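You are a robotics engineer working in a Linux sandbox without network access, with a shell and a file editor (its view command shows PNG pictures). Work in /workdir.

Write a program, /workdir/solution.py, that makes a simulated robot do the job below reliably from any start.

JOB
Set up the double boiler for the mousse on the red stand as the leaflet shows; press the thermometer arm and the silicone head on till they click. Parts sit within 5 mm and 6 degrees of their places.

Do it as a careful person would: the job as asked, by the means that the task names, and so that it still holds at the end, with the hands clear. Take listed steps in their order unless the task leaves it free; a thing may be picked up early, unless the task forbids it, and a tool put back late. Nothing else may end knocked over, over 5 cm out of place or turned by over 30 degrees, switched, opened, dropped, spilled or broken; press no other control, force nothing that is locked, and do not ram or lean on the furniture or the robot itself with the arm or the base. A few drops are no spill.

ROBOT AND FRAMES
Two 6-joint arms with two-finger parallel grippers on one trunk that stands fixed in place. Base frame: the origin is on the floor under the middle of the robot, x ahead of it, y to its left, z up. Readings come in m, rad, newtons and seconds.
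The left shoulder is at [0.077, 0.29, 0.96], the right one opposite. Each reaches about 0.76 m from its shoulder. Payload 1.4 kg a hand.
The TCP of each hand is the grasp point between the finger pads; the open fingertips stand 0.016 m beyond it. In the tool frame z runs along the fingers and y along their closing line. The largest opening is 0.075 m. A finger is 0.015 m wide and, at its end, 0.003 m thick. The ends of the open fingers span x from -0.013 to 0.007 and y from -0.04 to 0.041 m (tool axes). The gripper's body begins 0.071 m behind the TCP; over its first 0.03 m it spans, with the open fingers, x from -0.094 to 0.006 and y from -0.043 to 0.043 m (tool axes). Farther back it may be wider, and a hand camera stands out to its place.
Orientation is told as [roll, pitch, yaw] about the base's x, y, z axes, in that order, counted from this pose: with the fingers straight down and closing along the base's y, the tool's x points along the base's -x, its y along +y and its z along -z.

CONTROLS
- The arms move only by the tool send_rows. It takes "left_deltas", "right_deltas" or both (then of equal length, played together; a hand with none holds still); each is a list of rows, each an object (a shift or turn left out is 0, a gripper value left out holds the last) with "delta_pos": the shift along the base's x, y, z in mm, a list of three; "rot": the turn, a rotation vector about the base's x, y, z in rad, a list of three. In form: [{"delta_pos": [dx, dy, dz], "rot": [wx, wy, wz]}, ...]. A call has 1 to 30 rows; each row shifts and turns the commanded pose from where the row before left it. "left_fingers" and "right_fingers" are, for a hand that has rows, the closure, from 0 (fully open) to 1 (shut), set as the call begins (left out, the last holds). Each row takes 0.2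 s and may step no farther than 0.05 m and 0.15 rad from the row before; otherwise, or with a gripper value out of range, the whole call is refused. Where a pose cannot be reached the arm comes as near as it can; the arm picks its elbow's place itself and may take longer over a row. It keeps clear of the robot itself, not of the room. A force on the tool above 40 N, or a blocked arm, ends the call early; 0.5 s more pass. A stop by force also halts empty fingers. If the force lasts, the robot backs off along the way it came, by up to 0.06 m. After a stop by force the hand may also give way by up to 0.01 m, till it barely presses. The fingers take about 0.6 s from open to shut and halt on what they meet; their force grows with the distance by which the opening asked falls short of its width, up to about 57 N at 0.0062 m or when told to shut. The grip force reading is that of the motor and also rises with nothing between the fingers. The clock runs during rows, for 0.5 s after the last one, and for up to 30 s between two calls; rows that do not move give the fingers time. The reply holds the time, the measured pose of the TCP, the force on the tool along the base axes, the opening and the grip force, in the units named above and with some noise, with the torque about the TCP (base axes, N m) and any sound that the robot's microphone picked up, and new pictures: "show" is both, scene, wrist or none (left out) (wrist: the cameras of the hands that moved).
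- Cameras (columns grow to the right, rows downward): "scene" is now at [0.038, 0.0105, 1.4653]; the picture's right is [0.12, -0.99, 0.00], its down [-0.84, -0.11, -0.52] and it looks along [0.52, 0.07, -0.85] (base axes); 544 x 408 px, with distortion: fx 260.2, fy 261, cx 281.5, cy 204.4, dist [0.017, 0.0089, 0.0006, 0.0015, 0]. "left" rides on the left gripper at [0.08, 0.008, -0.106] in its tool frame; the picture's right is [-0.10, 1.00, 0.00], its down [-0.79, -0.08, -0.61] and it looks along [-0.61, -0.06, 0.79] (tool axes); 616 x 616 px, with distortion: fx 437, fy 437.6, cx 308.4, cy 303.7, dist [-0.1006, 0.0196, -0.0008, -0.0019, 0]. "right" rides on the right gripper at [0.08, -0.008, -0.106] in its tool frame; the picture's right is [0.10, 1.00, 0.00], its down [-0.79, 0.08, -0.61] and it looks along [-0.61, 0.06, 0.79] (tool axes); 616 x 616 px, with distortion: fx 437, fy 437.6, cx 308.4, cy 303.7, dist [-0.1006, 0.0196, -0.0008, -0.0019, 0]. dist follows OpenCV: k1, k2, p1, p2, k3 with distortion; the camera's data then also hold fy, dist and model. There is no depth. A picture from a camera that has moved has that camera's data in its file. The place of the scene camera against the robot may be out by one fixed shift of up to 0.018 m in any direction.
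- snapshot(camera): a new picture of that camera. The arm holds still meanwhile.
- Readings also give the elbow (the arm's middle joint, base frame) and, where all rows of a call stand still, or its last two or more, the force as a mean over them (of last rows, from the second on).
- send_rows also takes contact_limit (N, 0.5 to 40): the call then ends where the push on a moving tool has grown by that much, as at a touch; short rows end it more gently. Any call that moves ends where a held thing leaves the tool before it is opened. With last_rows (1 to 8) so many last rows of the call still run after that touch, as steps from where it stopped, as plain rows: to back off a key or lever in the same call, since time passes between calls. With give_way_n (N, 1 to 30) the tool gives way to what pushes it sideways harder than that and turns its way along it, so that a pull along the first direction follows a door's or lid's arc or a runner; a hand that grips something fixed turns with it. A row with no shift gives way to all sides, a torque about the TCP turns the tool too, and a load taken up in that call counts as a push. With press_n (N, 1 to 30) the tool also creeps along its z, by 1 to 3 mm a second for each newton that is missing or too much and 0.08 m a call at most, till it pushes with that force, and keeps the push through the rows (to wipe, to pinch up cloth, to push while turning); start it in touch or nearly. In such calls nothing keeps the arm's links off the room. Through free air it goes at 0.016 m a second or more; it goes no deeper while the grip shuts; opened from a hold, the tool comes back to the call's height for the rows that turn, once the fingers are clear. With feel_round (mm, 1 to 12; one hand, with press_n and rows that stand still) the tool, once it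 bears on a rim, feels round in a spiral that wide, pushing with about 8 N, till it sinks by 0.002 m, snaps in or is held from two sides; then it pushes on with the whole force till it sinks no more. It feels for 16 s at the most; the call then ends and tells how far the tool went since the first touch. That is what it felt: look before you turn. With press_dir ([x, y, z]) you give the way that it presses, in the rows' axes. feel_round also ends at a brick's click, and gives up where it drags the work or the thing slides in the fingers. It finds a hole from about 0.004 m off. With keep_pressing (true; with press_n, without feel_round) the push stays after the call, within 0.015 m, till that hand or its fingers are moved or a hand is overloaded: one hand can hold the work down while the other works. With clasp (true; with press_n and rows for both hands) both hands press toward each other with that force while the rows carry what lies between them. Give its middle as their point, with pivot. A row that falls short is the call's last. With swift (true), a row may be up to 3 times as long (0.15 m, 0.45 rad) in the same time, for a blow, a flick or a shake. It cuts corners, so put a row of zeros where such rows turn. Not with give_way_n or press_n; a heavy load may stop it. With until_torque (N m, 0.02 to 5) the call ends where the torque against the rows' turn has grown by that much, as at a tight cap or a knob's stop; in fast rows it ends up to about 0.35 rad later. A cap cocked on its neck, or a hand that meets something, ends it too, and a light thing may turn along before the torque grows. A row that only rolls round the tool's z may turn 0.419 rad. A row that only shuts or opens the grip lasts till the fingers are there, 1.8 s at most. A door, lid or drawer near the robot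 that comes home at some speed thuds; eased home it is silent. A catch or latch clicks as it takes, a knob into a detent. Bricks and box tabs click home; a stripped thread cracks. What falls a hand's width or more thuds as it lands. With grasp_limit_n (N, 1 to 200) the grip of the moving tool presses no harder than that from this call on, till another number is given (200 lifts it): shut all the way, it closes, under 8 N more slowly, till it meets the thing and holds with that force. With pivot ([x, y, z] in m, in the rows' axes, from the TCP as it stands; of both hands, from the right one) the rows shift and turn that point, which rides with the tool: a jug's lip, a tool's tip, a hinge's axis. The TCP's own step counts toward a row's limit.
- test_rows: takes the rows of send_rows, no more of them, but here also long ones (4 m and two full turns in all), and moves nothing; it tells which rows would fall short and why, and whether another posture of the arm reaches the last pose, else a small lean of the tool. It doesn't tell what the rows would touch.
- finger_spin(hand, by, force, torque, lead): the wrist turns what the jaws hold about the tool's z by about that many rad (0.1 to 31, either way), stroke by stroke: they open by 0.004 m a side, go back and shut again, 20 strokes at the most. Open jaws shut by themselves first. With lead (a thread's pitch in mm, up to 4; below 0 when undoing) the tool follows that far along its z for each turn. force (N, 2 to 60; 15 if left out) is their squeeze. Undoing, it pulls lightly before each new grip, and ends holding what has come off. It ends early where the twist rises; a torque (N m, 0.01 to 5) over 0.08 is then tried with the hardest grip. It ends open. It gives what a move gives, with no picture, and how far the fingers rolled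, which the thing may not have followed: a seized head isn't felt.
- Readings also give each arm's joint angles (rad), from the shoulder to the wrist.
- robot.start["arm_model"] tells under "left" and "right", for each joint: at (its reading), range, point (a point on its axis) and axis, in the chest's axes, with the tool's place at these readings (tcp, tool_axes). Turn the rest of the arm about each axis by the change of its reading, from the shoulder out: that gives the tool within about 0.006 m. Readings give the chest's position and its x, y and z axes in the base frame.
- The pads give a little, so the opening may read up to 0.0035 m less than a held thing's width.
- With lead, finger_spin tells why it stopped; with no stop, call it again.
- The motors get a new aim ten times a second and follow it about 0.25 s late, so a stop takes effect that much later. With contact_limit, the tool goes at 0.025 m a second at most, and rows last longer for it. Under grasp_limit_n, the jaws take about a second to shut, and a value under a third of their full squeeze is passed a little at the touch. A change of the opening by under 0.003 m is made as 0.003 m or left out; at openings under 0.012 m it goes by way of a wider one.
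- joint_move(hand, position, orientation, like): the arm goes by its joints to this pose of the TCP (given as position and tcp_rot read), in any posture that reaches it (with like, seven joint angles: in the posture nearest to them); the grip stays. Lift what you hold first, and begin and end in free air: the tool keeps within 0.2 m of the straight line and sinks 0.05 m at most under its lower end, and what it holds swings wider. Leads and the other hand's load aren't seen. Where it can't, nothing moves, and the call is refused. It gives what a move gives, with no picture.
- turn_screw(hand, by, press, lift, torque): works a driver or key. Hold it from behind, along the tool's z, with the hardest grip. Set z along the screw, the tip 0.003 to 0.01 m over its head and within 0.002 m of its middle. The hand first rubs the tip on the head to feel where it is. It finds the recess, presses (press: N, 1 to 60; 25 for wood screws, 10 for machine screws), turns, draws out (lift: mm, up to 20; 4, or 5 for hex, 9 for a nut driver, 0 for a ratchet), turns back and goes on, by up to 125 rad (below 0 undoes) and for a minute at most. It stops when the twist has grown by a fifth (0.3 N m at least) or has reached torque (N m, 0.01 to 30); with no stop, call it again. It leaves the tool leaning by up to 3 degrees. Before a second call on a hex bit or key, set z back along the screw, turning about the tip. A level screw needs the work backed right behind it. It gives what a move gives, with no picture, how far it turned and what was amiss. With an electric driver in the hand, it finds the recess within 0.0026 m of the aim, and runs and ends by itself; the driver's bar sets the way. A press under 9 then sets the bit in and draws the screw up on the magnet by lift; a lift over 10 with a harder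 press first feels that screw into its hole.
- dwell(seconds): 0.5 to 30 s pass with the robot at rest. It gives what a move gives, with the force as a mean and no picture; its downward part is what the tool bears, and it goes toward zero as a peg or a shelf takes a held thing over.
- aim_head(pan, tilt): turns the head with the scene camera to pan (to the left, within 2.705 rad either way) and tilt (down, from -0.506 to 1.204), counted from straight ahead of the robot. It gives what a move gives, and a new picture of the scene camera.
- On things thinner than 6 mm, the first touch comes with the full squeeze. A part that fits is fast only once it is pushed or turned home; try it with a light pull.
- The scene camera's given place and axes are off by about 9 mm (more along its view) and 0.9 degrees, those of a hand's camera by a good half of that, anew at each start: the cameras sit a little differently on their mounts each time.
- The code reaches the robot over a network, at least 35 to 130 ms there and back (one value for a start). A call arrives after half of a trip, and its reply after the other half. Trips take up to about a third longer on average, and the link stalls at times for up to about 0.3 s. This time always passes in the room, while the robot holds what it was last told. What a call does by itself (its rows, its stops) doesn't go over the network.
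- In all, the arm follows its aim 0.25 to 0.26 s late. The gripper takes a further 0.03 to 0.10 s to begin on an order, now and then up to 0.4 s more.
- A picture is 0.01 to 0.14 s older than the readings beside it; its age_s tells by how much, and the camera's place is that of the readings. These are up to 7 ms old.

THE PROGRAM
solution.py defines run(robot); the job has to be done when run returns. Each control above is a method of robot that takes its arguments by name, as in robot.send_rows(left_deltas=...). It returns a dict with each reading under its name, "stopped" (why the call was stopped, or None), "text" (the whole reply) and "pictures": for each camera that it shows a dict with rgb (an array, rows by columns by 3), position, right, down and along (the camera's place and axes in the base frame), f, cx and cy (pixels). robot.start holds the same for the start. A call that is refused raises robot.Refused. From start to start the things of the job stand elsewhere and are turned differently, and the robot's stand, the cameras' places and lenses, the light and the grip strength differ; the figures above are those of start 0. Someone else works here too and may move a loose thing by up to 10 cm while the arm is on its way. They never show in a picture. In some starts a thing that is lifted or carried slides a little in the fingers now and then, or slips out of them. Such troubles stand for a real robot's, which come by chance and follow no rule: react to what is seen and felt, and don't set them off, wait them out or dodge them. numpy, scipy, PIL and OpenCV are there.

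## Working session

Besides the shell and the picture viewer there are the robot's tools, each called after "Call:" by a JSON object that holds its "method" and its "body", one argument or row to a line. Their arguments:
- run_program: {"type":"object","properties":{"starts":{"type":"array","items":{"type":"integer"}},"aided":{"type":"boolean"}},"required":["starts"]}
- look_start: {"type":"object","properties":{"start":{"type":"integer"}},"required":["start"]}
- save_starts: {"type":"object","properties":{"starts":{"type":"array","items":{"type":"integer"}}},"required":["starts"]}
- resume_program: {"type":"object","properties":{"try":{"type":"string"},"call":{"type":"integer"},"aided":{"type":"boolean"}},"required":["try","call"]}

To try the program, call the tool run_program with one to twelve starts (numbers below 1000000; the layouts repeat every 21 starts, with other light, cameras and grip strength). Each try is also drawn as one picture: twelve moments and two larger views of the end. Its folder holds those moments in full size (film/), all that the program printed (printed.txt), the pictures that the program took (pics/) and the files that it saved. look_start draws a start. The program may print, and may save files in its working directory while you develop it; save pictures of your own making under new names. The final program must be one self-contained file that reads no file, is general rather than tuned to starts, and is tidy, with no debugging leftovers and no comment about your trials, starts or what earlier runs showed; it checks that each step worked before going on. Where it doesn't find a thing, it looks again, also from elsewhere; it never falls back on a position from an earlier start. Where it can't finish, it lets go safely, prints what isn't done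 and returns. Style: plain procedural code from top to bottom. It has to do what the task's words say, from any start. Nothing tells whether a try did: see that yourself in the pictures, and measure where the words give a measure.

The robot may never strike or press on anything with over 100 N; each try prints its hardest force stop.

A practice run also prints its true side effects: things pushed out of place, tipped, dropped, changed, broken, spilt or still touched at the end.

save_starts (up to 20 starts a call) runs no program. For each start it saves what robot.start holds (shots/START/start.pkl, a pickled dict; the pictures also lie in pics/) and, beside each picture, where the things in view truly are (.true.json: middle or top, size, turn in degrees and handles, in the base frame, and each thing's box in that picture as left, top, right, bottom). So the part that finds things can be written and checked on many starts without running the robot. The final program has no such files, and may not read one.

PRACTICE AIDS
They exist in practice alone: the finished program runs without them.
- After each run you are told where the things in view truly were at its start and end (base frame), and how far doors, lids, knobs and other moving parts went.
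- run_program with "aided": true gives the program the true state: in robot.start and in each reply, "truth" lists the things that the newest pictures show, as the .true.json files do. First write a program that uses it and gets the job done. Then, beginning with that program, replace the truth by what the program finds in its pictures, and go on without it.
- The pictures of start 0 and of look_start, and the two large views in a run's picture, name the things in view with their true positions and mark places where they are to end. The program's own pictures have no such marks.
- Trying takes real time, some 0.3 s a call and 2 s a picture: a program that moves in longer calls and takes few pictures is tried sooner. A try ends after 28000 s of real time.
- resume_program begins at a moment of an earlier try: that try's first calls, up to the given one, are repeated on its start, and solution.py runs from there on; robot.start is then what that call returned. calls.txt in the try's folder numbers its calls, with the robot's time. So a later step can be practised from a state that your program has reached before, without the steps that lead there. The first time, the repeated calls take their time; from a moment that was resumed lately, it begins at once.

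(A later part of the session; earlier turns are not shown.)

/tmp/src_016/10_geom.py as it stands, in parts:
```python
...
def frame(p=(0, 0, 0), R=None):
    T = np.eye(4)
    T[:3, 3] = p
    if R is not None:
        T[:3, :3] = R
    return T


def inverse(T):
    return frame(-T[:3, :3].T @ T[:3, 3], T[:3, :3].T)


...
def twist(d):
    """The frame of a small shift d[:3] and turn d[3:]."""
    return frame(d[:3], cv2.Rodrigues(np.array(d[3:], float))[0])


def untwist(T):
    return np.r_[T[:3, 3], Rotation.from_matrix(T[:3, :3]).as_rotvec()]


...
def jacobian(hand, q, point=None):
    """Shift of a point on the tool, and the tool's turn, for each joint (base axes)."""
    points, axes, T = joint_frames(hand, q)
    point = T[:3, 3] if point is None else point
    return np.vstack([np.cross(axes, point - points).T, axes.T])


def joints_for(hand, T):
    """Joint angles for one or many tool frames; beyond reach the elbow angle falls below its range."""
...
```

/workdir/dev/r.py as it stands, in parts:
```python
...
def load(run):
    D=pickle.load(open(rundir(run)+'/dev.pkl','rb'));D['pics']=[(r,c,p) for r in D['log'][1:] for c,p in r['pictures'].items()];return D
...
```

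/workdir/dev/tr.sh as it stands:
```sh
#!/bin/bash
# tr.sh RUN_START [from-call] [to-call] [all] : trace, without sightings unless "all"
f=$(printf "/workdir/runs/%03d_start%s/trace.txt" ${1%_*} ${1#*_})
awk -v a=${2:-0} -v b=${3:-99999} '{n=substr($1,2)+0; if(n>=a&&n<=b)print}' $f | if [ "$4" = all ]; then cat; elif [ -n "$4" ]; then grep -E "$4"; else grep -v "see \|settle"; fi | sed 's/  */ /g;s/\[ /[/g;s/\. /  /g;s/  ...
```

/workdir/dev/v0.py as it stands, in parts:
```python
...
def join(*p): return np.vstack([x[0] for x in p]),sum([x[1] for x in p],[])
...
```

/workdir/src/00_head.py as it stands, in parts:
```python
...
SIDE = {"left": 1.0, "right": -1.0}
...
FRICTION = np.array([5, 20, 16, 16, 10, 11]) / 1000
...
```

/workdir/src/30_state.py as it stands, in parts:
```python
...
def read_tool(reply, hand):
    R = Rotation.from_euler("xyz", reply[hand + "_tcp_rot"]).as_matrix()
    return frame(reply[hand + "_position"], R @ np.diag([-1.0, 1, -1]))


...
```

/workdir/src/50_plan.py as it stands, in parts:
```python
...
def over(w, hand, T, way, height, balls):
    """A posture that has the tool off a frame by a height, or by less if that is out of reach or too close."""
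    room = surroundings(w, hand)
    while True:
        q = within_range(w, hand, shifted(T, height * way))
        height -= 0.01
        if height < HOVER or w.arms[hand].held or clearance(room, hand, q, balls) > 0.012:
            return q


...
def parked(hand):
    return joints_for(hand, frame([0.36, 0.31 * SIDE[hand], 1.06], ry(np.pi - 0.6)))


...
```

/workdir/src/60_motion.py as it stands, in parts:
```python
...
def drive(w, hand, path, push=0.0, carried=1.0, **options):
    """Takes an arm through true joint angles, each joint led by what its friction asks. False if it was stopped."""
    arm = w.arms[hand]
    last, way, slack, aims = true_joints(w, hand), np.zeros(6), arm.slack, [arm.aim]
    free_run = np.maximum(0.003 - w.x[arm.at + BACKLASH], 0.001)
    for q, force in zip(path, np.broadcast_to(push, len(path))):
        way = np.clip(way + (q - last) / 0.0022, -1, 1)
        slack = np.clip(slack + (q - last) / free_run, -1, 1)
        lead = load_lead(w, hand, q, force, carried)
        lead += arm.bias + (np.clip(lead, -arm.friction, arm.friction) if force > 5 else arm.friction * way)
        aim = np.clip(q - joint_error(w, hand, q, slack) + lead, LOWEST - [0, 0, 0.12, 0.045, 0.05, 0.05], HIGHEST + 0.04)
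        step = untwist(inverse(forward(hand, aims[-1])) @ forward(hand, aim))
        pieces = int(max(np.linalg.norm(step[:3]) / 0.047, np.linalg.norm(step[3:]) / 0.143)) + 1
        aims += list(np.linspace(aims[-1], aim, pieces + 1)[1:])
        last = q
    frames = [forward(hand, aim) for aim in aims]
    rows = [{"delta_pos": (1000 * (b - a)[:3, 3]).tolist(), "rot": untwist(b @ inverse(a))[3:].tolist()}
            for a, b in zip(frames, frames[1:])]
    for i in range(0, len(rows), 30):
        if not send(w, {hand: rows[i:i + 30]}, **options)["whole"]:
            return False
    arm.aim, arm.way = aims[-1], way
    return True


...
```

```bash
cd /workdir/dev && cat r.py | head -60; python3 r.py 21_24 "[60,63,62,65,67,69]" 3 520 "chunk 2"
```

```text
from s import *
def rundir(run):
    a=str(run).split('_');return sorted(glob.glob('/workdir/runs/%s_start%s'%('%03d'%int(a[0]) if a[0] else '*',a[1] if a[1:] else '*')))[-1]
def load(run):
    D=pickle.load(open(rundir(run)+'/dev.pkl','rb'));D['pics']=[(r,c,p) for r in D['log'][1:] for c,p in r['pictures'].items()];return D
def shot(p): return {**p,'rgb':cv2.imdecode(p['rgb'],1)}
KINDS=catalogue()
def overlay(p,cam,items,txt='',zoom=None,size=616):
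    p=shot(p);pic=SimpleNamespace(dist=p['dist'],focal=np.array([p['f'],p['fy']]),centre=np.array([p['cx'],p['cy']]))
    U=[project(pic,apply(T,showing(KINDS[n] if isinstance(n,str) else n,inverse(T)[:3,3])[:,:3])) for n,T,_ in items]
    z,o=size/616,np.zeros(2)
    if zoom is not None and U:
        u=np.clip(U[zoom],0,615);z=np.clip(size*.8/(np.ptp(u,axis=0).max()+1),z,4);o=np.clip((u.min(0)+u.max(0))/2-size/2/z,0,616-size/z)
    m=cv2.warpAffine((255*(p['rgb']/255.)**.7).astype('u1'),np.array([[z,0,-z*o[0]],[0,z,-z*o[1]]]),(size,size),flags=cv2.INTER_CUBIC)
    for u,(n,T,q) in zip(U,items):
        for v in (u-o)*z: cv2.circle(m,tuple((np.clip(v,-99,999)*16).astype(int)),10,(0,255,0) if q>.55 else (255,0,255),-1,cv2.LINE_AA,4)
    m=np.ascontiguousarray(m if cam=='scene' else m[::-1,::-1]);cv2.putText(m,txt,(5,20),0,.6,(255,255,0),2);return m
def world_at(D,state):
    r=D['log'][0];start={**r,'pictures':{}};w0={}
    for h in SIDE:
        r2,c,p=[x for x in D['pics'] if x[1]==h][0];T=read_tool(r,h)@inverse(read_tool(r2,h))@read_camera(p);start['pictures'][h]=dict(position=T[:3,3],right=T[:3,0],down=T[:3,1],along=T[:3,2])
    globals()['catalogue']=lambda:KINDS;import s;s.catalogue=catalogue
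    w=new_world(SimpleNamespace(start=start));restore(w,state);return w
def restore(w,st,things=True):
    w.x[:66]=st['x'][:66];w.P[:66]=0;w.P[:,:66]=0;w.P[:66,:66]=st['P'][:66,:66]
    for h,a in st['arms'].items(): w.arms[h].__dict__.update(a)
    if things:
        w.P=st['P'].copy();w.__dict__.update(st['misc']);w.greys={c:list(g) for c,g in st.get('greys',w.greys).items()}
        for n,v in st['things'].items():
            t=w.things[n];t.pose,t.hand,t.merits=v[:3];t.__dict__.update(v[3] if v[3:] else {});t.merits=list(t.merits or []);t.first=getattr(t,'first',None) if getattr(t,'first',None) is not None else t.pose
            if t.hand: w.arms[t.hand].held=t
if __name__=='__main__':
    D=load(sys.argv[1]);ims=[];a=sys.argv[3:]+[None]*3
    for i in eval(sys.argv[2]):
        r,c,p=D['pics'][i];it={}
        for e in D['ev']:
            if e[0]==i and (e[1] not in it or e[3]>it[e[1]][2]): it[e[1]]=e[1:]
        k=[j for j,n in enumerate(it) if a[2] and n.endswith(a[2])]
        ims.append(overlay(p,c,list(it.values()) if a[2]!='raw' else [],f'{i} {c}',zoom=k[0] if k else None,size=int(a[1] or 400)))
    grid(ims,int(a[0] or 4))
def at(run,c):
    D=load(run);return D,world_at(D,[e['state'] for e in D['log'][:c+1] if 'state' in e][-1])
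def tru(D,c,name): return [(np.round(np.array(t['centre'])*1000,1),t['yaw'],t['tilt']) for t in D['log'][c].get('truth') or [] if name in t['name']]
```

View /workdir/dev/v.jpg

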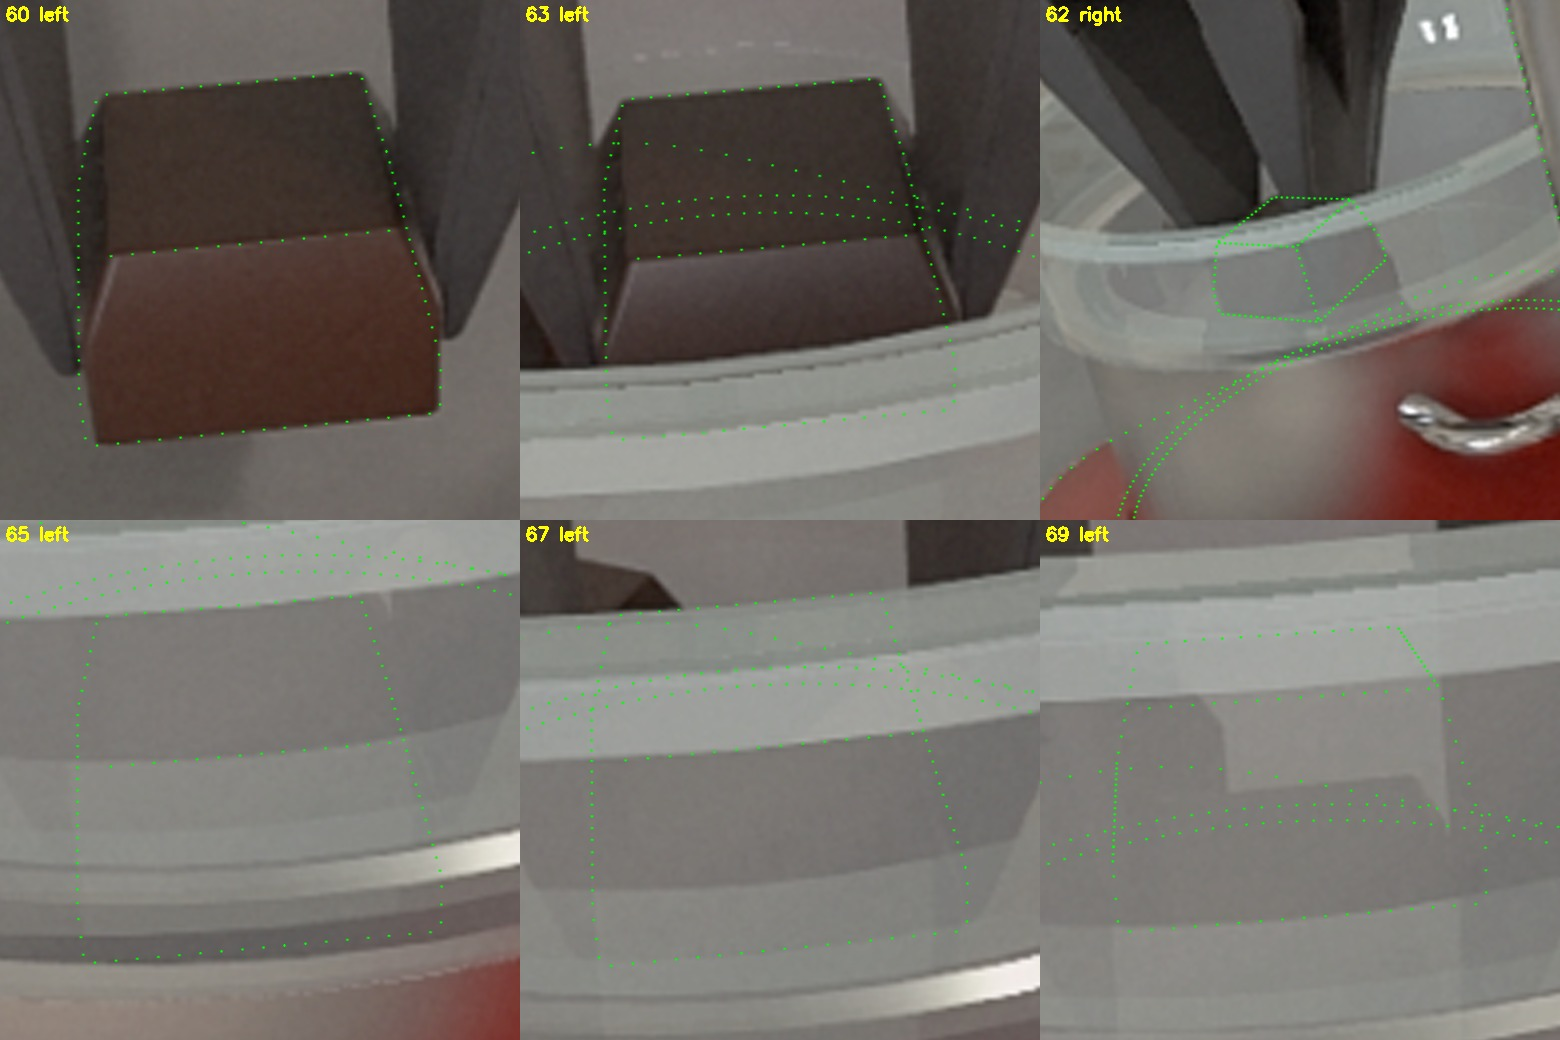

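```bash
cd /workdir/dev && ./tr.sh 21_24 624 745 "settle|sink|handle|head|REPLY|fingers|SETB|press" | cut -c1-175 | head -90
```

```text
[625 p186] MOVE sp handle right final True cost 4.1 grip [0 0 120.] from [406.1 -312.9 766.1] to [564.9 -96.8 747 ] q [-0 68 46 67 89 -6.] [32 46 124 -79 122 0.]
[628 p187] see r187 sp handle m0.74 w0.11 s1 sh0.47 [-0.2 -0.4 0.9] [0 0.1 -0.9]
[628 p187] see r187 sp handle m0.95 w0.78 s0 sh0.49 wide [4.4 -0 1.4] [0 -0.2 -0.4]
[630 p188] see r188 sp handle m0.81 w0.23 s1 sh0.69 [0.4 0.5 -3.1] [-0.1 -0.5 -0.6]
[630 p188] see r188 sp handle m0.99 w0.94 s0 sh0.69 wide [-3 0.1 -1.8] [-0.1 0.1 0.9]
[637 p188] settle True n7 [2.8 -0.1 -3 ] bias [-0.9 -25 30 -40 6.7 18.3]
[642 p188] settle False n4 [4.9 -0.1 2.2] bias [-0.7 -25 30 -39.2 6.9 18.7]
[644 p188] fingers right 0 -> 0.0 35.5
[646 p188] fingers right 46 -> 45.6 0.0
[647 p188] SETBACK the fingers did not get hold of the sp handle
[648 p188] AGAIN sp handle
[650 p189] see r189 sp handle m0.86 w0.52 s2 sh1.00 [-1.5 0.1 0.8] [0.1 0.2 0.1]
[650 p189] AGAIN done sp handle [-1.1 -0 0.4] 
[650 p189] MOVE sp handle right final False cost 9.4 grip [0 0 70.] from [406.4 -312.8 766.3] to [329.6 -147 744.5] q [-1 44 91 37 87 -7.] [23 37 108 26 95 28.]
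[652 p190] see r190 sp handle m0.92 w0.87 s1 sh1.00 [-0.6 -0.1 0.3] [0 0.1 -1.2]
[654 p191] see r191 sp handle m0.99 w0.98 s4 sh1.00 [-1 0.4 -0.9] [-0 -0.4 0.2]
[656 p191] settle True n2 [-1.3 -1.3 -1.8] bias [-1.3 -25 25.3 -23.4 7.5 12.5]
[659 p191] settle True n2 [0.1 0.4 0.6] bias [-1.9 -24.4 26 -23.9 7.8 13.5]
[660 p191] fingers right 0 -> 18.8 50.0
[662 p192] see r192 sp handle m0.97 w0.96 s0 sh0.72 [-0 -0 -1.] [0.1 -0.2 -0.3]
[665 p194] see r194 sp handle m0.97 w0.97 s0 sh0.73 [0.2 0 -0.5] [0 -0.1 -0.2]
[666 p194] settle True n1 [0.2 0.3 -0.4] bias [-1.8 -25 21.9 -17.8 11.2 16.4]
[668 p194] sink to 0 push 1.5: [-0.3 -0.3 -1.3 -0 0.1 0 ] F [-4.2, -0.7, 3.8]
[670 p194] fingers right 46 -> 45.6 0.0
[671 p194] MOVE sp handle right final True cost 2.2 grip [0 0 138.] from [328.3 -147.3 745.1] to [565 -96.6 747 ] q [16 62 62 60 88 21.] [32 38 124 -65 122 3.]
[673 p195] see r195 sp handle m0.98 w0.89 s1 sh0.66 [-0.9 -1 0.2] [-0.1 0.5 -0.7]
[675 p196] see r196 sp handle m0.98 w0.97 s1 sh0.66 [0.6 -0 0.7] [-0 0.1 0.2]
[676 p196] settle True n1 [0.1 1 0.6] bias [-0 -20.9 23.8 -14.1 13.4 17.8]
[679 p196] settle True n2 [0.3 -0.1 -0.8] bias [0.5 -22.1 27.1 -14.1 13.7 18.9]
[680 p196] fingers right 0 -> 19.2 49.7
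[682 p197] see r197 sp handle m0.90 w0.78 s0 sh0.55 [0.3 -0.7 0.7] [-0.2 0.4 0.2]
[686 p200] see l200 sp handle m0.98 w0.69 s1 sh0.68 [1.8 -0.2 -0 ] [0.1 -0.7 -0.4]
[686 p200] see r199 sp handle m0.88 w0.86 s0 sh0.57 [-0.2 0 -0.1] [0 0.1 0.1]
[691 p200] settle True n5 [0.8 0.5 1.2] bias [0.5 -14.6 11.8 -24.8 13.6 8.7]
[693 p202] see l202 sp handle m0.93 w0.58 s2 sh0.79 [1.1 0.2 0.2] [0.1 -0.3 0.1]
[693 p202] see r201 sp handle m0.88 w0.87 s0 sh0.55 [-0.1 0.1 -0 ] [0 0.1 0 ]
[694 p202] sink to 32 push 3: [-0.6 -1.2 31.8 -0.1 0.1 -0.2] F [-0.2, -0.6, 2.3]
[696 p202] sink to 0 push 4: [-1 0.1 -1.8 -0.1 0.2 -0 ] F [-2.6, -2.2, 6.4]
[698 p202] fingers right 46 -> 46.0 0.0
[700 p204] see l204 sp handle m0.96 w0.78 s0 sh0.75 [-0.3 -0.8 0.1] [0.5 0.4 0.5]
[700 p204] see r203 sp handle m0.84 w0.69 s1 sh0.62 [-0.3 0.3 -0.7] [-0.4 -0.1 0.1]
[700 p204] see r203 sp handle m0.89 w0.88 s1 sh0.63 wide [4.3 -0.5 0.8] [-0.8 -0.3 -0.2]
[700 p204] PLACED sp handle [-0.5 -0.2 -0.8 0.1 0.2 0.6] 
[700 p204] MOVE silicone head right final True cost 2.6 grip [0 0 26.] from [383.2 -243 763.8] to [566.1 -96.8 895.2] q [9 44 92 48 90 4.] [31 31 123 -58 121 4.]
[703 p205] see r205 silicone head m1.00 w1.00 s2 sh1.00 [-1.1 -0.5 4.1] [-0.2 1.5 0.5]
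[705 p206] see r206 silicone head m0.99 w0.98 s1 sh1.00 [0.7 0.2 -0.3] [-0.1 0.1 -0 ]
[706 p206] settle True n1 [-0.6 0 -1 ] bias [-0 -20.2 20.2 -22.1 13 13.5]
[709 p206] settle True n2 [0.2 -0.7 -0.6] bias [1.1 -21 21 -17.2 13.5 14.7]
[710 p206] fingers right 0 -> 46.8 49.5
[712 p207] see r207 silicone head m0.78 w0.67 s4 sh0.76 [1.6 1.1 0 ] [-0.3 -0 0.3]
[712 p207] see r207 silicone head m0.88 w0.81 s3 sh0.74 wide [3.4 0.8 -6.7] [0.5 -3.7 -0.4]
[716 p210] see l210 sp handle m0.90 w0.67 s2 sh0.56 [-0.8 -0.3 0 ] [0 -0 -0.3]
[716 p210] see r209 sp handle m0.76 w0.73 s4 sh0.27 [0.4 -1.7 -0.3] [0 0.1 -0.2]
[716 p210] see r209 sp handle m0.96 w0.94 s1 sh0.28 wide [1.2 -1.7 -0.2] [-0 0.4 -1.6]
[716 p210] see l210 silicone head m0.34 w0.21 s0 sh0.78 [0 0.1 0.6] [0 -0.1 -0 ]
[716 p210] see l210 silicone head m0.94 w0.91 s2 sh0.76 wide [-5.7 -0.4 0.9] [-0.5 2.8 2.4]
[716 p210] see r209 silicone head m0.78 w0.66 s7 sh0.74 [0.7 -1.4 -1.7] [-0.2 0.3 -1 ]
[716 p210] see r209 silicone head m0.81 w0.76 s2 sh0.75 wide [6.1 0.3 -0.3] [0.6 -2.4 -1.9]
[718 p210] settle True n2 [-0.6 0.1 1.7] bias [1.2 -13.9 6.1 -21.6 13.2 9.2]
[720 p212] see l212 sp handle m0.97 w0.90 s5 sh0.61 [-0.8 -0.5 0.1] [-0 -0.7 -0.9]
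[720 p212] see r211 sp handle m0.72 w0.68 s10 sh0.34 [-0 2.8 0.4] [0.2 0.1 0.4]
[720 p212] see r211 sp handle m0.94 w0.87 s1 sh0.35 wide [2.5 0.5 1 ] [-0.7 0.2 0.6]
[720 p212] see l212 silicone head m0.99 w0.95 s1 sh0.87 [-0.2 0.1 0.2] [0 -0.2 -0.4]
[720 p212] see r211 silicone head m0.60 w0.24 s1 sh0.79 [0.3 0 0.1] [-0.2 -0 -0 ]
[720 p212] see r211 silicone head m0.95 w0.93 s1 sh0.86 wide [-0.8 0.9 -0.3] [-0.1 0.5 -0.4]
[723 p212] settle True n3 [0.7 0.3 1.2] bias [1.7 -13.3 9.1 -20.4 14.5 6.3]
[724 p214] see l214 sp handle m0.93 w0.66 s10 sh0.62 [-2.3 -0.3 -0.4] [-0 -0.3 -0.6]
[724 p214] see r213 sp handle m0.82 w0.80 s0 sh0.32 [-0.1 0.1 -0.2] [0.1 -0 -0.1]
[724 p214] see r213 sp handle m0.90 w0.80 s1 sh0.34 wide [4.1 0.6 0.1] [0.3 -1 2.8]
[724 p214] see l214 silicone head m0.98 w0.96 s3 sh0.87 [1.4 0.1 0.5] [-0 -0.5 0.1]
[724 p214] see r213 silicone head m0.96 w0.95 s1 sh0.79 [-0.5 0 -0.3] [0 0.1 -0 ]
[727 p214] settle True n3 [-0.1 -0 0.6] bias [1.9 -11.5 10.6 -24.7 15.5 6.6]
[728 p216] see l216 sp handle m0.93 w0.63 s2 sh0.63 [-0.3 0 -0.2] [0 -0.2 0.1]
[728 p216] see r215 sp handle m0.73 w0.69 s0 sh0.34 [-0.1 0.3 -0 ] [0 0 0.1]
[728 p216] see r215 sp handle m0.91 w0.86 s1 sh0.34 wide [3.9 -0.2 0.2] [-0 -0.7 -0.2]
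[728 p216] see l216 silicone head m0.71 w0.56 s0 sh0.87 [-0 -0.2 0.2] [0 0.1 0.1]
[728 p216] see l216 silicone head m0.99 w0.97 s1 sh0.87 wide [-0.8 0.1 -3.3] [0.2 1.2 -0.2]
[728 p216] see r215 silicone head m0.98 w0.97 s1 sh0.80 [-0.6 0 -0.3] [0 0.5 0 ]
[731 p216] settle True n3 [-0.1 -0 1.6] bias [1.3 -10.4 13 -28.3 13.8 6.2]
[732 p218] see l218 sp handle m0.96 w0.77 s8 sh0.62 [-4 -0.1 -0.4] [-0 0.5 0.2]
[732 p218] see r217 sp handle m0.79 w0.72 s4 sh0.29 [-0.4 -0.2 -1.4] [-0 0.3 0 ]
[732 p218] see r217 sp handle m0.94 w0.92 s0 sh0.29 wide [2.7 0.2 -1.3] [0.1 -0.3 0.2]
[732 p218] see l218 silicone head m0.74 w0.08 s1 sh0.87 [0.1 -0 0.3] [0 -0.3 -0 ]
[732 p218] see l218 silicone head m0.99 w0.96 s0 sh0.87 wide [0.2 0 1.5] [0.1 -0.6 0.1]
[732 p218] see r217 silicone head m0.97 w0.95 s4 sh0.79 [-0.7 -0.1 -1.6] [-0.1 0.7 -0 ]
[733 p218] sink to 17 push 3: [1.5 -0.4 18.9 0.2 -0.4 -0 ] F [0.1, -0.2, 1.9]
[735 p218] sink to 0 push 3: [3.5 3 15 2 -2.6 -0 ] F [1.1, -0.2, 7.0]
[738 p218] REPLY stopped in row 11 (right hand): the arm was blocked; the commanded pose is now the measured one ['heard: snap']
[738 p218] press True [(951.6, 7), (945.1, 3), (944.6, 2), (933.6, 5)]
[740 p218] fingers right 75 -> 75.2 0.1
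```

```bash
cd /workdir/dev && python3 - <<'E'
from r import *
D=load('21_24')
k=0
for c,e in enumerate(D['log']):
    d=e.get('drive')
    if d and d['h']=='right' and (c>625 and c<645 or k%6==0): print(c,d['n'],'move',((d['goal']-d['q0'])*1000).round(),'short',((d['goal']-d['q'])*1000).round(),'b',(d['bias']*1000).round(), np.round(np.array(e['right_position'])*1000,1))
    if d and d['h']=='right': k+=1
    if e.get('stopped'): print(c,e['stopped'])
E
python3 r.py 21_24 "[211,213,217,212,214,218]" 3 480 "handle"
```

```text
2 9 move [-379. -579.  210. -277.  -14. -365.] short [ 2. 12.  5. -9.  3.  1.] b [0. 0. 0. 0. 0. 0.] [ 359.2 -310.6 1076.6]
30 8 move [ 360.  491. -128.  197. -287.  470.] short [-2. -2. -7. -1. -9.  0.] b [ 0. -4.  3. -2.  3.  1.] [ 338.1 -129.6  970.7]
82 7 move [ 117. -263.  452. -385.  179.  879.] short [ 1.  3. -3. -3. -2.  8.] b [-2. -7. 11. -8.  1.  0.] [390.4 -37.  926.8]
104 stopped in row 6 (left hand): the held thing left the tool; the commanded pose is now the measured one
162 13 move [ 632. -290.   36.  258. 1135. 1240.] short [14. -6.  4. 31. 29. 11.] b [ -6. -13.  14. -15.   2.  17.] [345.1 109.1 965. ]
278 5 move [  58.   17. -213.  200.  133. -449.] short [-13.   5.  -5.   1. -21. -12.] b [ -3. -18.  19. -15.   1.  24.] [499.8 -98.8 963.6]
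433 17 move [ 881. -341.  289. -242. 1324. 1176.] short [15. -7.  0. 12. 24.  2.] b [-10. -18.  17. -12.  -6.  18.] [319.7  41.  954. ]
491 13 move [ 674. -400.  315.  -84. 1175.  824.] short [ 9. -8.  2. 15. 13. -6.] b [ -5. -13.  15. -11.   6.  23.] [351.   44.3 946.6]
507 2 move [ 0. -7. 11.  2.  3. -0.] short [  0.  -7.  12. -13.  -2.  -0.] b [  2. -25.  30. -24.  14.  20.] [345.8 199.4 811.1]
514 7 move [  0. -58. -35.  93.   0.   0.] short [ -0. -21.  12.  -4.   0.   0.] b [  2. -24.  30. -29.  14.  20.] [357.  218.3 813. ]
526 2 move [0. 0. 0. 0. 0. 0.] short [ 0.  0.  3. -3.  1.  1.] b [ -2. -25.  25. -26.  10.  16.] [477.3 -51.7 787.9]
578 4 move [  25.  112.   30. -156.    5.   11.] short [ -4.  -0.  16. -13.  -5. -14.] b [ -1. -19.  19. -11.  13.  23.] [ 541.1 -247.2  819.6]
585 2 move [ 1. -5.  4. -7. -3. -3.] short [ 0. -5.  3. -2.  1. -1.] b [ -1. -19.  27. -19.  11.  16.] [ 549.  -244.   782.8]
595 3 move [ -1.  24.   8. -27. -10.  -4.] short [ -1.  23.   5. -17.  -4.  -3.] b [ -4. -25.  26. -30.  -3.  11.] [381.4 -96.3 773. ]
604 8 move [  -4.   45.   55. -105.    3.  -10.] short [ 3. -2.  4.  9. -1. -6.] b [ -4. -25.  30. -26.   0.  14.] [388.8 -67.7 773.8]
615 4 move [  -2.  -15.  133. -165.   18.   21.] short [-2. -1.  2. -5.  3. 13.] b [ -2. -25.  30. -37.   2.  20.] [ 512.7   75.9 1030.5]
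624 12 move [ -73. -140.  171.   -9.  -69.  -33.] short [-1. 14. -8.  8.  4.  9.] b [ -2. -25.  30. -39.   3.  24.] [496.   31.7 953. ]
627 22 move [ -454.   676. -1472.  2023.   737.   167.] short [  5. -54. 104.  97.   4.  -6.] b [ -3. -20.  27. -36.   4.  28.] [ 576.3 -301.2  865.9]
629 5 move [   9.  -54.  319. -103.    8.  -10.] short [ -2. -52. 103. -33.  -1.  -9.] b [ -1. -25.  30. -26.   5.  26.] [ 550.1 -294.3  816.7]
631 3 move [ -7. -68. 128. -49. -18. -16.] short [ -2. -25.  29.  16.   6.  -9.] b [ -2. -25.  30. -36.   5.  22.] [ 545.5 -295.4  809.6]
632 3 move [ -2. -25.  29.  16.   6.  -9.] short [  1. -24.  28. -31.   0.   0.] b [ -2. -25.  30. -30.   7.  19.] [ 533.6 -298.8  811.7]
633 2 move [  1. -24.  28. -31.   0.   0.] short [  1. -14.  13.   5.  -0.  -0.] b [ -2. -25.  30. -40.   7.  19.] [ 540.6 -296.5  811.4]
634 2 move [  1. -14.  13.   5.  -0.  -0.] short [  1.   7. -23.  -5.   0.  -0.] b [ -1. -25.  30. -38.   7.  19.] [ 531.8 -295.7  813.8]
635 2 move [  1.   7. -23.  -5.   0.  -0.] short [  0. -30.  56.   5.  -0.  -1.] b [ -1. -23.  22. -40.   7.  19.] [ 548.8 -295.6  812.3]
636 3 move [  0. -30.  56.   5.  -0.  -1.] short [  0. -26.  19. -16.  -0.  -1.] b [ -1. -25.  30. -38.   7.  19.] [ 534.9 -295.6  808.2]
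637 2 move [  0. -26.  19. -16.  -0.  -1.] short [  0. -18.  23.  -2.  -1.  -1.] b [ -1. -25.  30. -40.   7.  19.] [ 541.  -295.6  812.6]
638 7 move [   1.    5.  107. -108.   -1.    0.] short [  1. -23.  16.   2.   1.   1.] b [ -1. -25.  30. -40.   7.  18.] [ 538.2 -294.8  774.5]
639 2 move [  1. -20.  22.  -7.   1.   1.] short [  0. -12.  -3.   9.  -2.   0.] b [ -1. -25.  30. -39.   7.  19.] [ 537.1 -295.2  774.1]
640 2 move [  0. -12.  -3.   9.  -2.   0.] short [  0.  -2.  69. -12.  -1.   0.] b [ -1. -25.  29. -36.   6.  19.] [ 553.6 -294.7  795.5]
641 4 move [  0.  -2.  69. -12.  -1.   0.] short [ 0. -5. 28. -6. -1.  1.] b [ -1. -25.  30. -40.   6.  19.] [ 542.7 -294.8  782.6]
642 2 move [ 0. -5. 28. -6. -1.  1.] short [ 0. -5. 21. -1. -0.  0.] b [ -1. -25.  30. -40.   6.  19.] [ 542.1 -294.6  781.4]
643 2 move [0. 0. 0. 0. 0. 0.] short [-0.  1.  6.  1. -0.  0.] b [ -1. -25.  30. -39.   7.  19.] [ 544.9 -294.7  784. ]
648 4 move [  -4. -118.  -53.  137.  -52. -164.] short [ -2. -35. 125.  70.   3.  -5.] b [ -2. -25.  30. -40.   7.  18.] [ 582.8 -296.2  953.4]
657 8 move [  8.  73.   4. -80.   2.   5.] short [ 0. -5. -0. -3.  2.  3.] b [ -1. -25.  25. -23.   8.  13.] [ 480.7 -300.   780.7]
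667 3 move [ -0.  27.  12. -39.   3.   8.] short [-0.  5. -8.  2.  2.  2.] b [ -2. -25.  22. -18.  11.  16.] [ 402.  -145.8  761.1]
676 2 move [ -5.   9. -11.  16.  -6. -10.] short [-3.  6. -8.  8. -1.  2.] b [  1. -23.  27. -17.  14.  17.] [ 474.3 -152.4  793.8]
687 3 move [ -2.  53. -10. -78.  -9. -12.] short [-1. 12. -9. -9. -2. -6.] b [  0. -23.  23. -25.  14.  13.] [554.6 -91.  948.3]
695 8 move [   1.  106.    6. -115.   -3.    0.] short [ 0.  9. -3. -3.  3. -1.] b [  0. -15.  12. -25.  14.   9.] [555.2 -86.9 901.2]
706 2 move [-1. -5. -1. 19.  3.  1.] short [-1. -4.  2. -2. -0.  2.] b [  0. -19.  20. -21.  13.  13.] [ 419.  -234.2  812.5]
717 4 move [  11.  106.  -14. -157.   69.  -17.] short [  4.  15. -17. -10.   5.  -5.] b [ -0. -21.  13. -17.  11.  12.] [554.8 -91.7 966.4]
726 2 move [-2. 12.  2. -6.  4.  1.] short [ 4. -8.  0. -3.  4.  0.] b [  1.  -9.  10. -23.  16.   7.] [558.  -90.9 964.5]
734 5 move [  2.  49.  11. -51.   1.   3.] short [ 1. 12.  3. 47. -1.  3.] b [  1. -10.  13. -28.  14.   6.] [560.3 -85.9 954.3]
738 stopped in row 11 (right hand): the arm was blocked; the commanded pose is now the measured one
741 12 move [  80. -118.  183.  -67.   81.    8.] short [  1. -31.  -4.  15. -16. -12.] b [  1. -10.  13. -28.  14.   6.] [503.5 -88.6 927.7]
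754 3 move [  0. -12.  -7.   2.  -0.   0.] short [ 0.  5. 23. -8. -0.  1.] b [  1.  -2. -23.  10.   3.  -1.] [ 595.2 -352.5  790.4]
766 2 move [ -0.  -6.   2. -11.   2.   1.] short [-0. -4.  3. -4. -9.  2.] b [  1.  -5. -10.   1.   3.   0.] [ 551.8  -25.5 1004.1]
774 2 move [ 2. -1. -8. 10. -0. -1.] short [ 1.  1. -2. -1. -0. -1.] b [ 1. -8. -6.  2. -3. -1.] [ 551.4  -24.9 1005.6]
782 12 move [ 82. -90. 175. -33.  90.  22.] short [ 0.  6. -4.  4.  5.  3.] b [ 1. -8. -7.  2. -3. -2.] [502.3 -23.2 950.1]
```

View /workdir/dev/v.jpg

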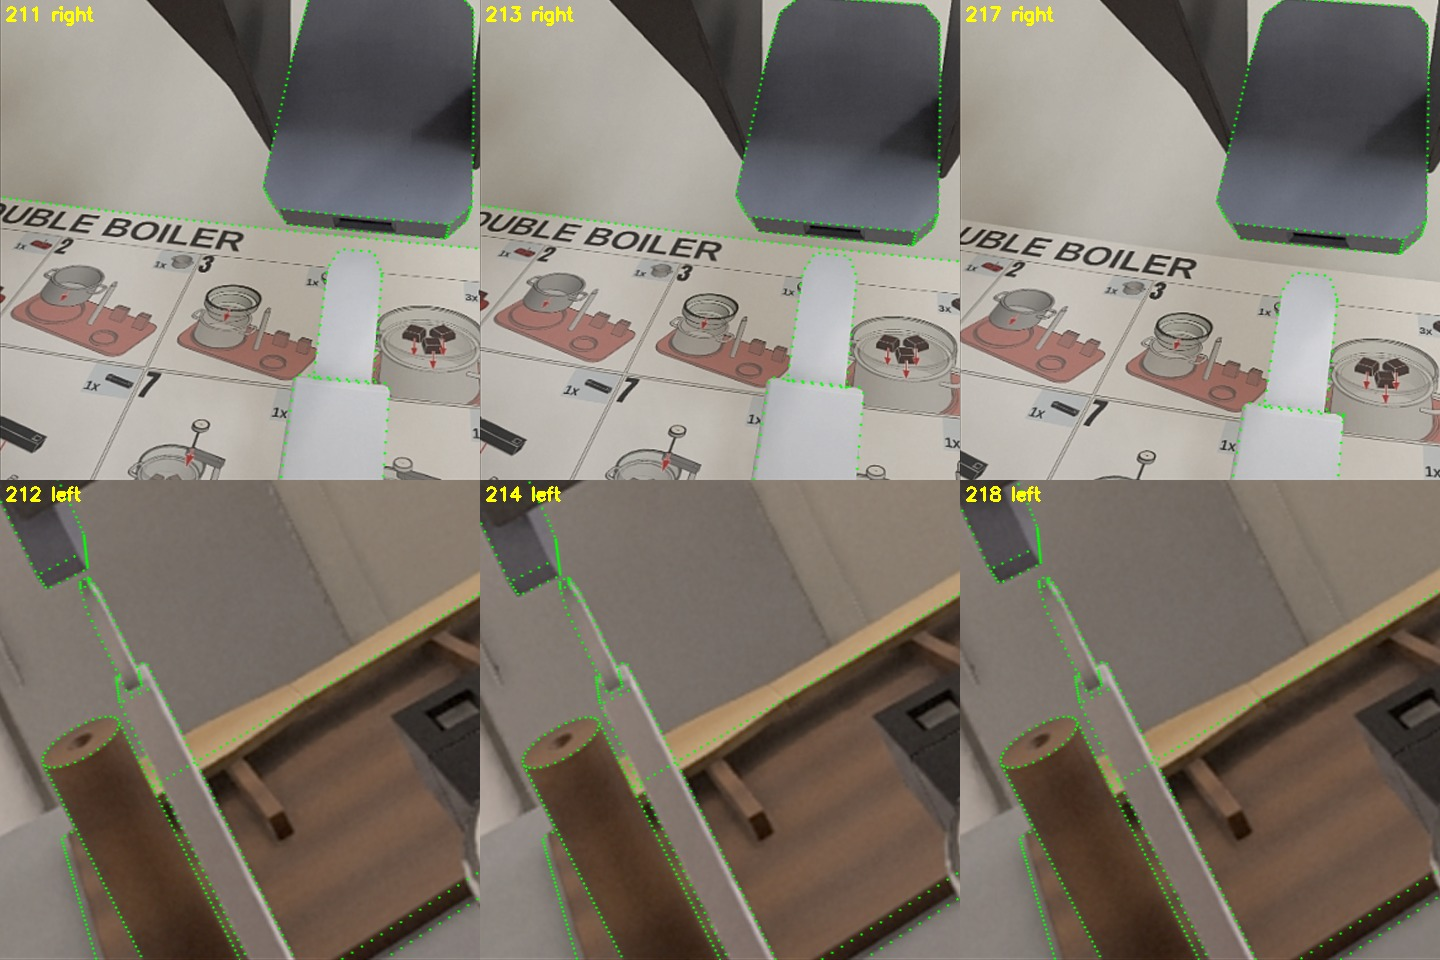

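```bash
cd /workdir/dev && cat > c5.py <<'E'
# measured minus summed command at park, over time
from r import *
for run in sys.argv[1:]:
  D=load(run)
  for h in SIDE:
    T=read_tool(D['log'][0],h);out=[];last=-99
    for c,e in enumerate(D['log'][1:],1):
        n,k=e['call']
        for r in k.get(h+'_deltas',[]):
            T=frame(T[:3,3]+np.array(r['delta_pos'])/1000,twist([0,0,0,*r.get('rot',[0,0,0])])[:3,:3]@T[:3,:3])
        M=read_tool(e,h)
        if e['stopped'] or 'out of reach' in e['text']:
            out.append(f"{c}:STOP{'*' if h+'_deltas' in k else ''}")
            if h+'_deltas' in k: T=M
        d=e.get('drive')
        if d and d['h']==h and np.abs(d['goal']-parked(h)).max()<1e-6:
            out.append(f"{c}:{np.round((M-T)[:3,3]*1000).astype(int)}{np.round(untwist(M@inverse(T))[3:]*1000).astype(int)}".replace('[ ','[').replace('  ',' ').replace('  ',' '))
    print(run,h,*out)
E
python3 c5.py 21_24 21_25 21_28
```

```text
21_24 left 1:[-1 -2 -1][1 16 10] 12:[0 0 0][3 12 15] 104:STOP* 227:STOP* 499:[6 -2 0][ 1 -18 -23] 575:[-1 -3 -1][-2 12 -32] 626:[8 0 2][-22 -16 12] 701:[ 1 -4 -12][-4 17 -22] 738:STOP 745:[6 -1 4][14 -5 -21] 746:STOP 784:[8 0 2][ 9 -5 -18]
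21_24 right 2:[-2 0 2][1 13 -9] 21:[5 1 -8][ 5 20 -12] 38:[3 1 1][-8 12 12] 93:[2 3 -4][0 14 24] 104:STOP 137:[10 7 0][13 -6 24] 170:[7 5 -4][0 10 4] 227:STOP 410:[8 6 0][-2 -6 47] 441:[8 2 1][-5 -6 10] 470:[4 2 -8][1 15 3] 530:[9 5 -1][-7 1 23] 738:STOP* 746:STOP* 785:[0 0 -5][-13 11 5]
21_25 left 1:[-1 -1 -2][3 19 10] 12:[7 0 3][21 -17 -10] 191:[0 0 0][-4 12 -14] 220:[3 -8 -4][-19 3 -6] 272:[6 0 5][ 1 -21 14] 338:[5 -1 -7][-21 14 7] 375:[4 -5 -6][-20 14 -6] 410:[10 -3 4][-2 -22 -29] 450:[5 -8 -4][-3 4 -31]
21_25 right 2:[-2 -4 0][-14 20 -3] 21:[-1 7 -3][17 20 4] 44:[6 -1 1][-23 -10 11] 75:[0 -1 -8][-16 15 9] 101:[8 2 1][ 6 -20 29] 127:[ 4 0 -11][ 0 11 -13] 159:[4 -1 -9][-2 12 -14] 252:[1 5 -2][7 19 25] 451:[ 5 -3 -10][-19 5 12]
21_28 left 1:[-1 0 -1][1 19 6] 12:[7 1 1][16 -14 -7] 307:[2 -1 0][14 15 -12] 386:[1 -2 -1][ 0 17 -27] 428:[1 -1 0][-22 17 6] 460:[3 -3 -9][-16 14 -6] 490:[9 -3 4][-1 -20 -35] 524:[2 -3 0][-5 20 -24]
21_28 right 2:[-1 0 1][-2 12 -15] 21:[8 4 2][ 3 -15 27] 46:[1 0 0][-25 11 13] 98:[2 5 -8][18 13 7] 130:[3 -1 -7][-21 11 12] 156:[7 0 3][-8 -18 -12] 183:[7 3 4][-1 -18 32] 208:[-1 0 -8][-3 18 -12] 242:[ 1 4 -10][19 17 4] 276:[8 0 4][-8 -13 -11] 331:[2 4 -9][0 16 28] 525:[4 -3 -9][-21 9 6]
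```

```bash
cd /workdir/dev && cat > c6.py <<'E'
from r import *
for run in sys.argv[1:]:
  D=load(run)
  for h in SIDE:
   for both in (0,1):
    T=read_tool(D['log'][0],h);seg=[];out=[]
    def flush(c):
        if len(seg)>8:
            A=np.vstack([a/FRICTION[:,None] for a,b in seg]);b=np.concatenate([b/FRICTION for a,b in seg]);x=np.linalg.lstsq(A,b,rcond=None)[0]
            out.append(f"..{c} n{len(seg)} rms{np.sqrt((b**2).mean()):.2f}->{np.sqrt(((b-A@x)**2).mean()):.2f} {np.round(x*1000).astype(int)}")
        seg.clear()
    for c,e in enumerate(D['log'][1:],1):
        n,k=e['call']
        for r in k.get(h+'_deltas',[]):
            T=frame(T[:3,3]+np.array(r['delta_pos'])/1000,twist([0,0,0,*r.get('rot',[0,0,0])])[:3,:3]@T[:3,:3])
        M=read_tool(e,h)
        if e['stopped'] or 'out of reach' in e['text']:
            flush(c)
            if h+'_deltas' in k or both: T=M
            continue
        d=e.get('drive')
        if d and d['h']==h and d['n']>3 and not d['push'] and d['held'] not in('pot','bowl'):
            q=joints_for(h,M);seg.append((np.linalg.inv(jacobian(h,q)),q-joints_for(h,T)+FRICTION*d['way']))
    flush(c)
    if not both or any(e['stopped'] for e in D['log'][1:]): print(run,h,'both'*both,' | '.join(out))
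E
python3 c6.py 21_24 21_25 21_28 21_26 21_27 20_2
```

```text
21_24 left  ..104 n21 rms0.50->0.47 [-1  0 -1  1  5 -2] | ..227 n23 rms0.86->0.81 [ 1  0  3  2 -5  0] | ..738 n145 rms3.53->2.18 [ 17   5  20   9 -87  29]
21_24 left both ..104 n21 rms0.50->0.47 [-1  0 -1  1  5 -2] | ..227 n23 rms0.86->0.81 [ 1  0  3  2 -5  0] | ..738 n145 rms3.53->2.18 [ 17   5  20   9 -87  29]
21_24 right  ..104 n14 rms0.48->0.42 [0 0 1 0 2 2] | ..227 n9 rms1.55->0.91 [ 3  3 -1 -5 -4 16] | ..738 n68 rms1.73->1.14 [ 0  2 -4 -7 12 16] | ..785 n9 rms0.80->0.52 [ 0  0  3  1 -5  0]
21_24 right both ..104 n14 rms0.48->0.42 [0 0 1 0 2 2] | ..227 n9 rms0.69->0.63 [ 1  0  0 -4 -1 -4] | ..738 n68 rms1.83->1.22 [  0   0   6  14 -16   4] | ..785 n9 rms0.80->0.52 [ 0  0  3  1 -5  0]
21_25 left  ..451 n62 rms0.63->0.57 [ 0  0 -1  2  3  0]
21_25 right  ..451 n81 rms0.71->0.59 [ 1 -1 -2 -3  1  0]
21_28 left  ..525 n92 rms0.56->0.43 [ 1  1  0  2  3 -2]
21_28 right  ..525 n79 rms0.66->0.61 [ 0 -1 -2 -3  3  2]
21_26 left  ..648 n110 rms0.51->0.44 [-1  1 -1  2  4 -1]
21_26 right  ..648 n117 rms1.13->0.54 [ 0  1 -2 -4  5  1]
21_27 left  ..391 n69 rms0.64->0.47 [ 0  0 -1  2  4 -1] | ..445 n12 rms1.94->1.39 [ -6   1 -23  25  53   9] | ..509 n14 rms2.22->1.59 [ -8   2 -22  32  48  -2] | ..565 n14 rms2.39->1.52 [ -9   1 -25  37  54  -2]
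21_27 left both ..391 n69 rms0.64->0.47 [ 0  0 -1  2  4 -1] | ..445 n12 rms1.94->1.39 [ -6   1 -23  25  53   9] | ..509 n14 rms2.22->1.59 [ -8   2 -22  32  48  -2] | ..565 n14 rms2.39->1.52 [ -9   1 -25  37  54  -2]
21_27 right  ..391 n43 rms0.49->0.46 [ 0  0 -2  0  2  0]
21_27 right both ..391 n43 rms0.49->0.46 [ 0  0 -2  0  2  0]
20_2 left  ..581 n56 rms0.60->0.47 [-2  1 -2  2  2  1]
20_2 right  ..581 n145 rms0.58->0.49 [-1  0 -2 -3  6 -2]
```

```bash
cd /workdir/dev && python3 - <<'E'
from r import *
for run,cs in [('21_24',[227,228]),('21_27',[391,392,445,446])]:
    D=load(run)
    for c in cs:
        e=D['log'][c];print(run,c,e['call'][0],{k:(len(v) if 'deltas' in k else v) for k,v in e['call'][1].items()},[l[:330] for l in e['text'].split('\n') if 'reach' in l or 'short' in l])
print([k for k in D['log'][391] if k not in D['log'][390]])
E
```

```text
21_24 227 send_rows {'left_deltas': 6} ['left hand out of reach, approached as far as the arm can: row 5 (row 5: the arm would meet the other arm; short by 0.006 m and 0.017 rad)']
21_24 228 joint_move {'hand': 'left', 'position': [0.5016, 0.1048, 0.8237], 'orientation': [-0.084, -0.913, 0.616], 'like': [0.611, 0.661, 0.0, 1.759, 0.206, 2.367, 0.965]} []
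21_27 391 send_rows {'left_deltas': 20} []
21_27 392 send_rows {'left_deltas': 7} []
21_27 445 send_rows {'left_deltas': 19} []
21_27 446 send_rows {'left_deltas': 7} []
['stops so far', 'stopped in row 11 (left hand)']
```

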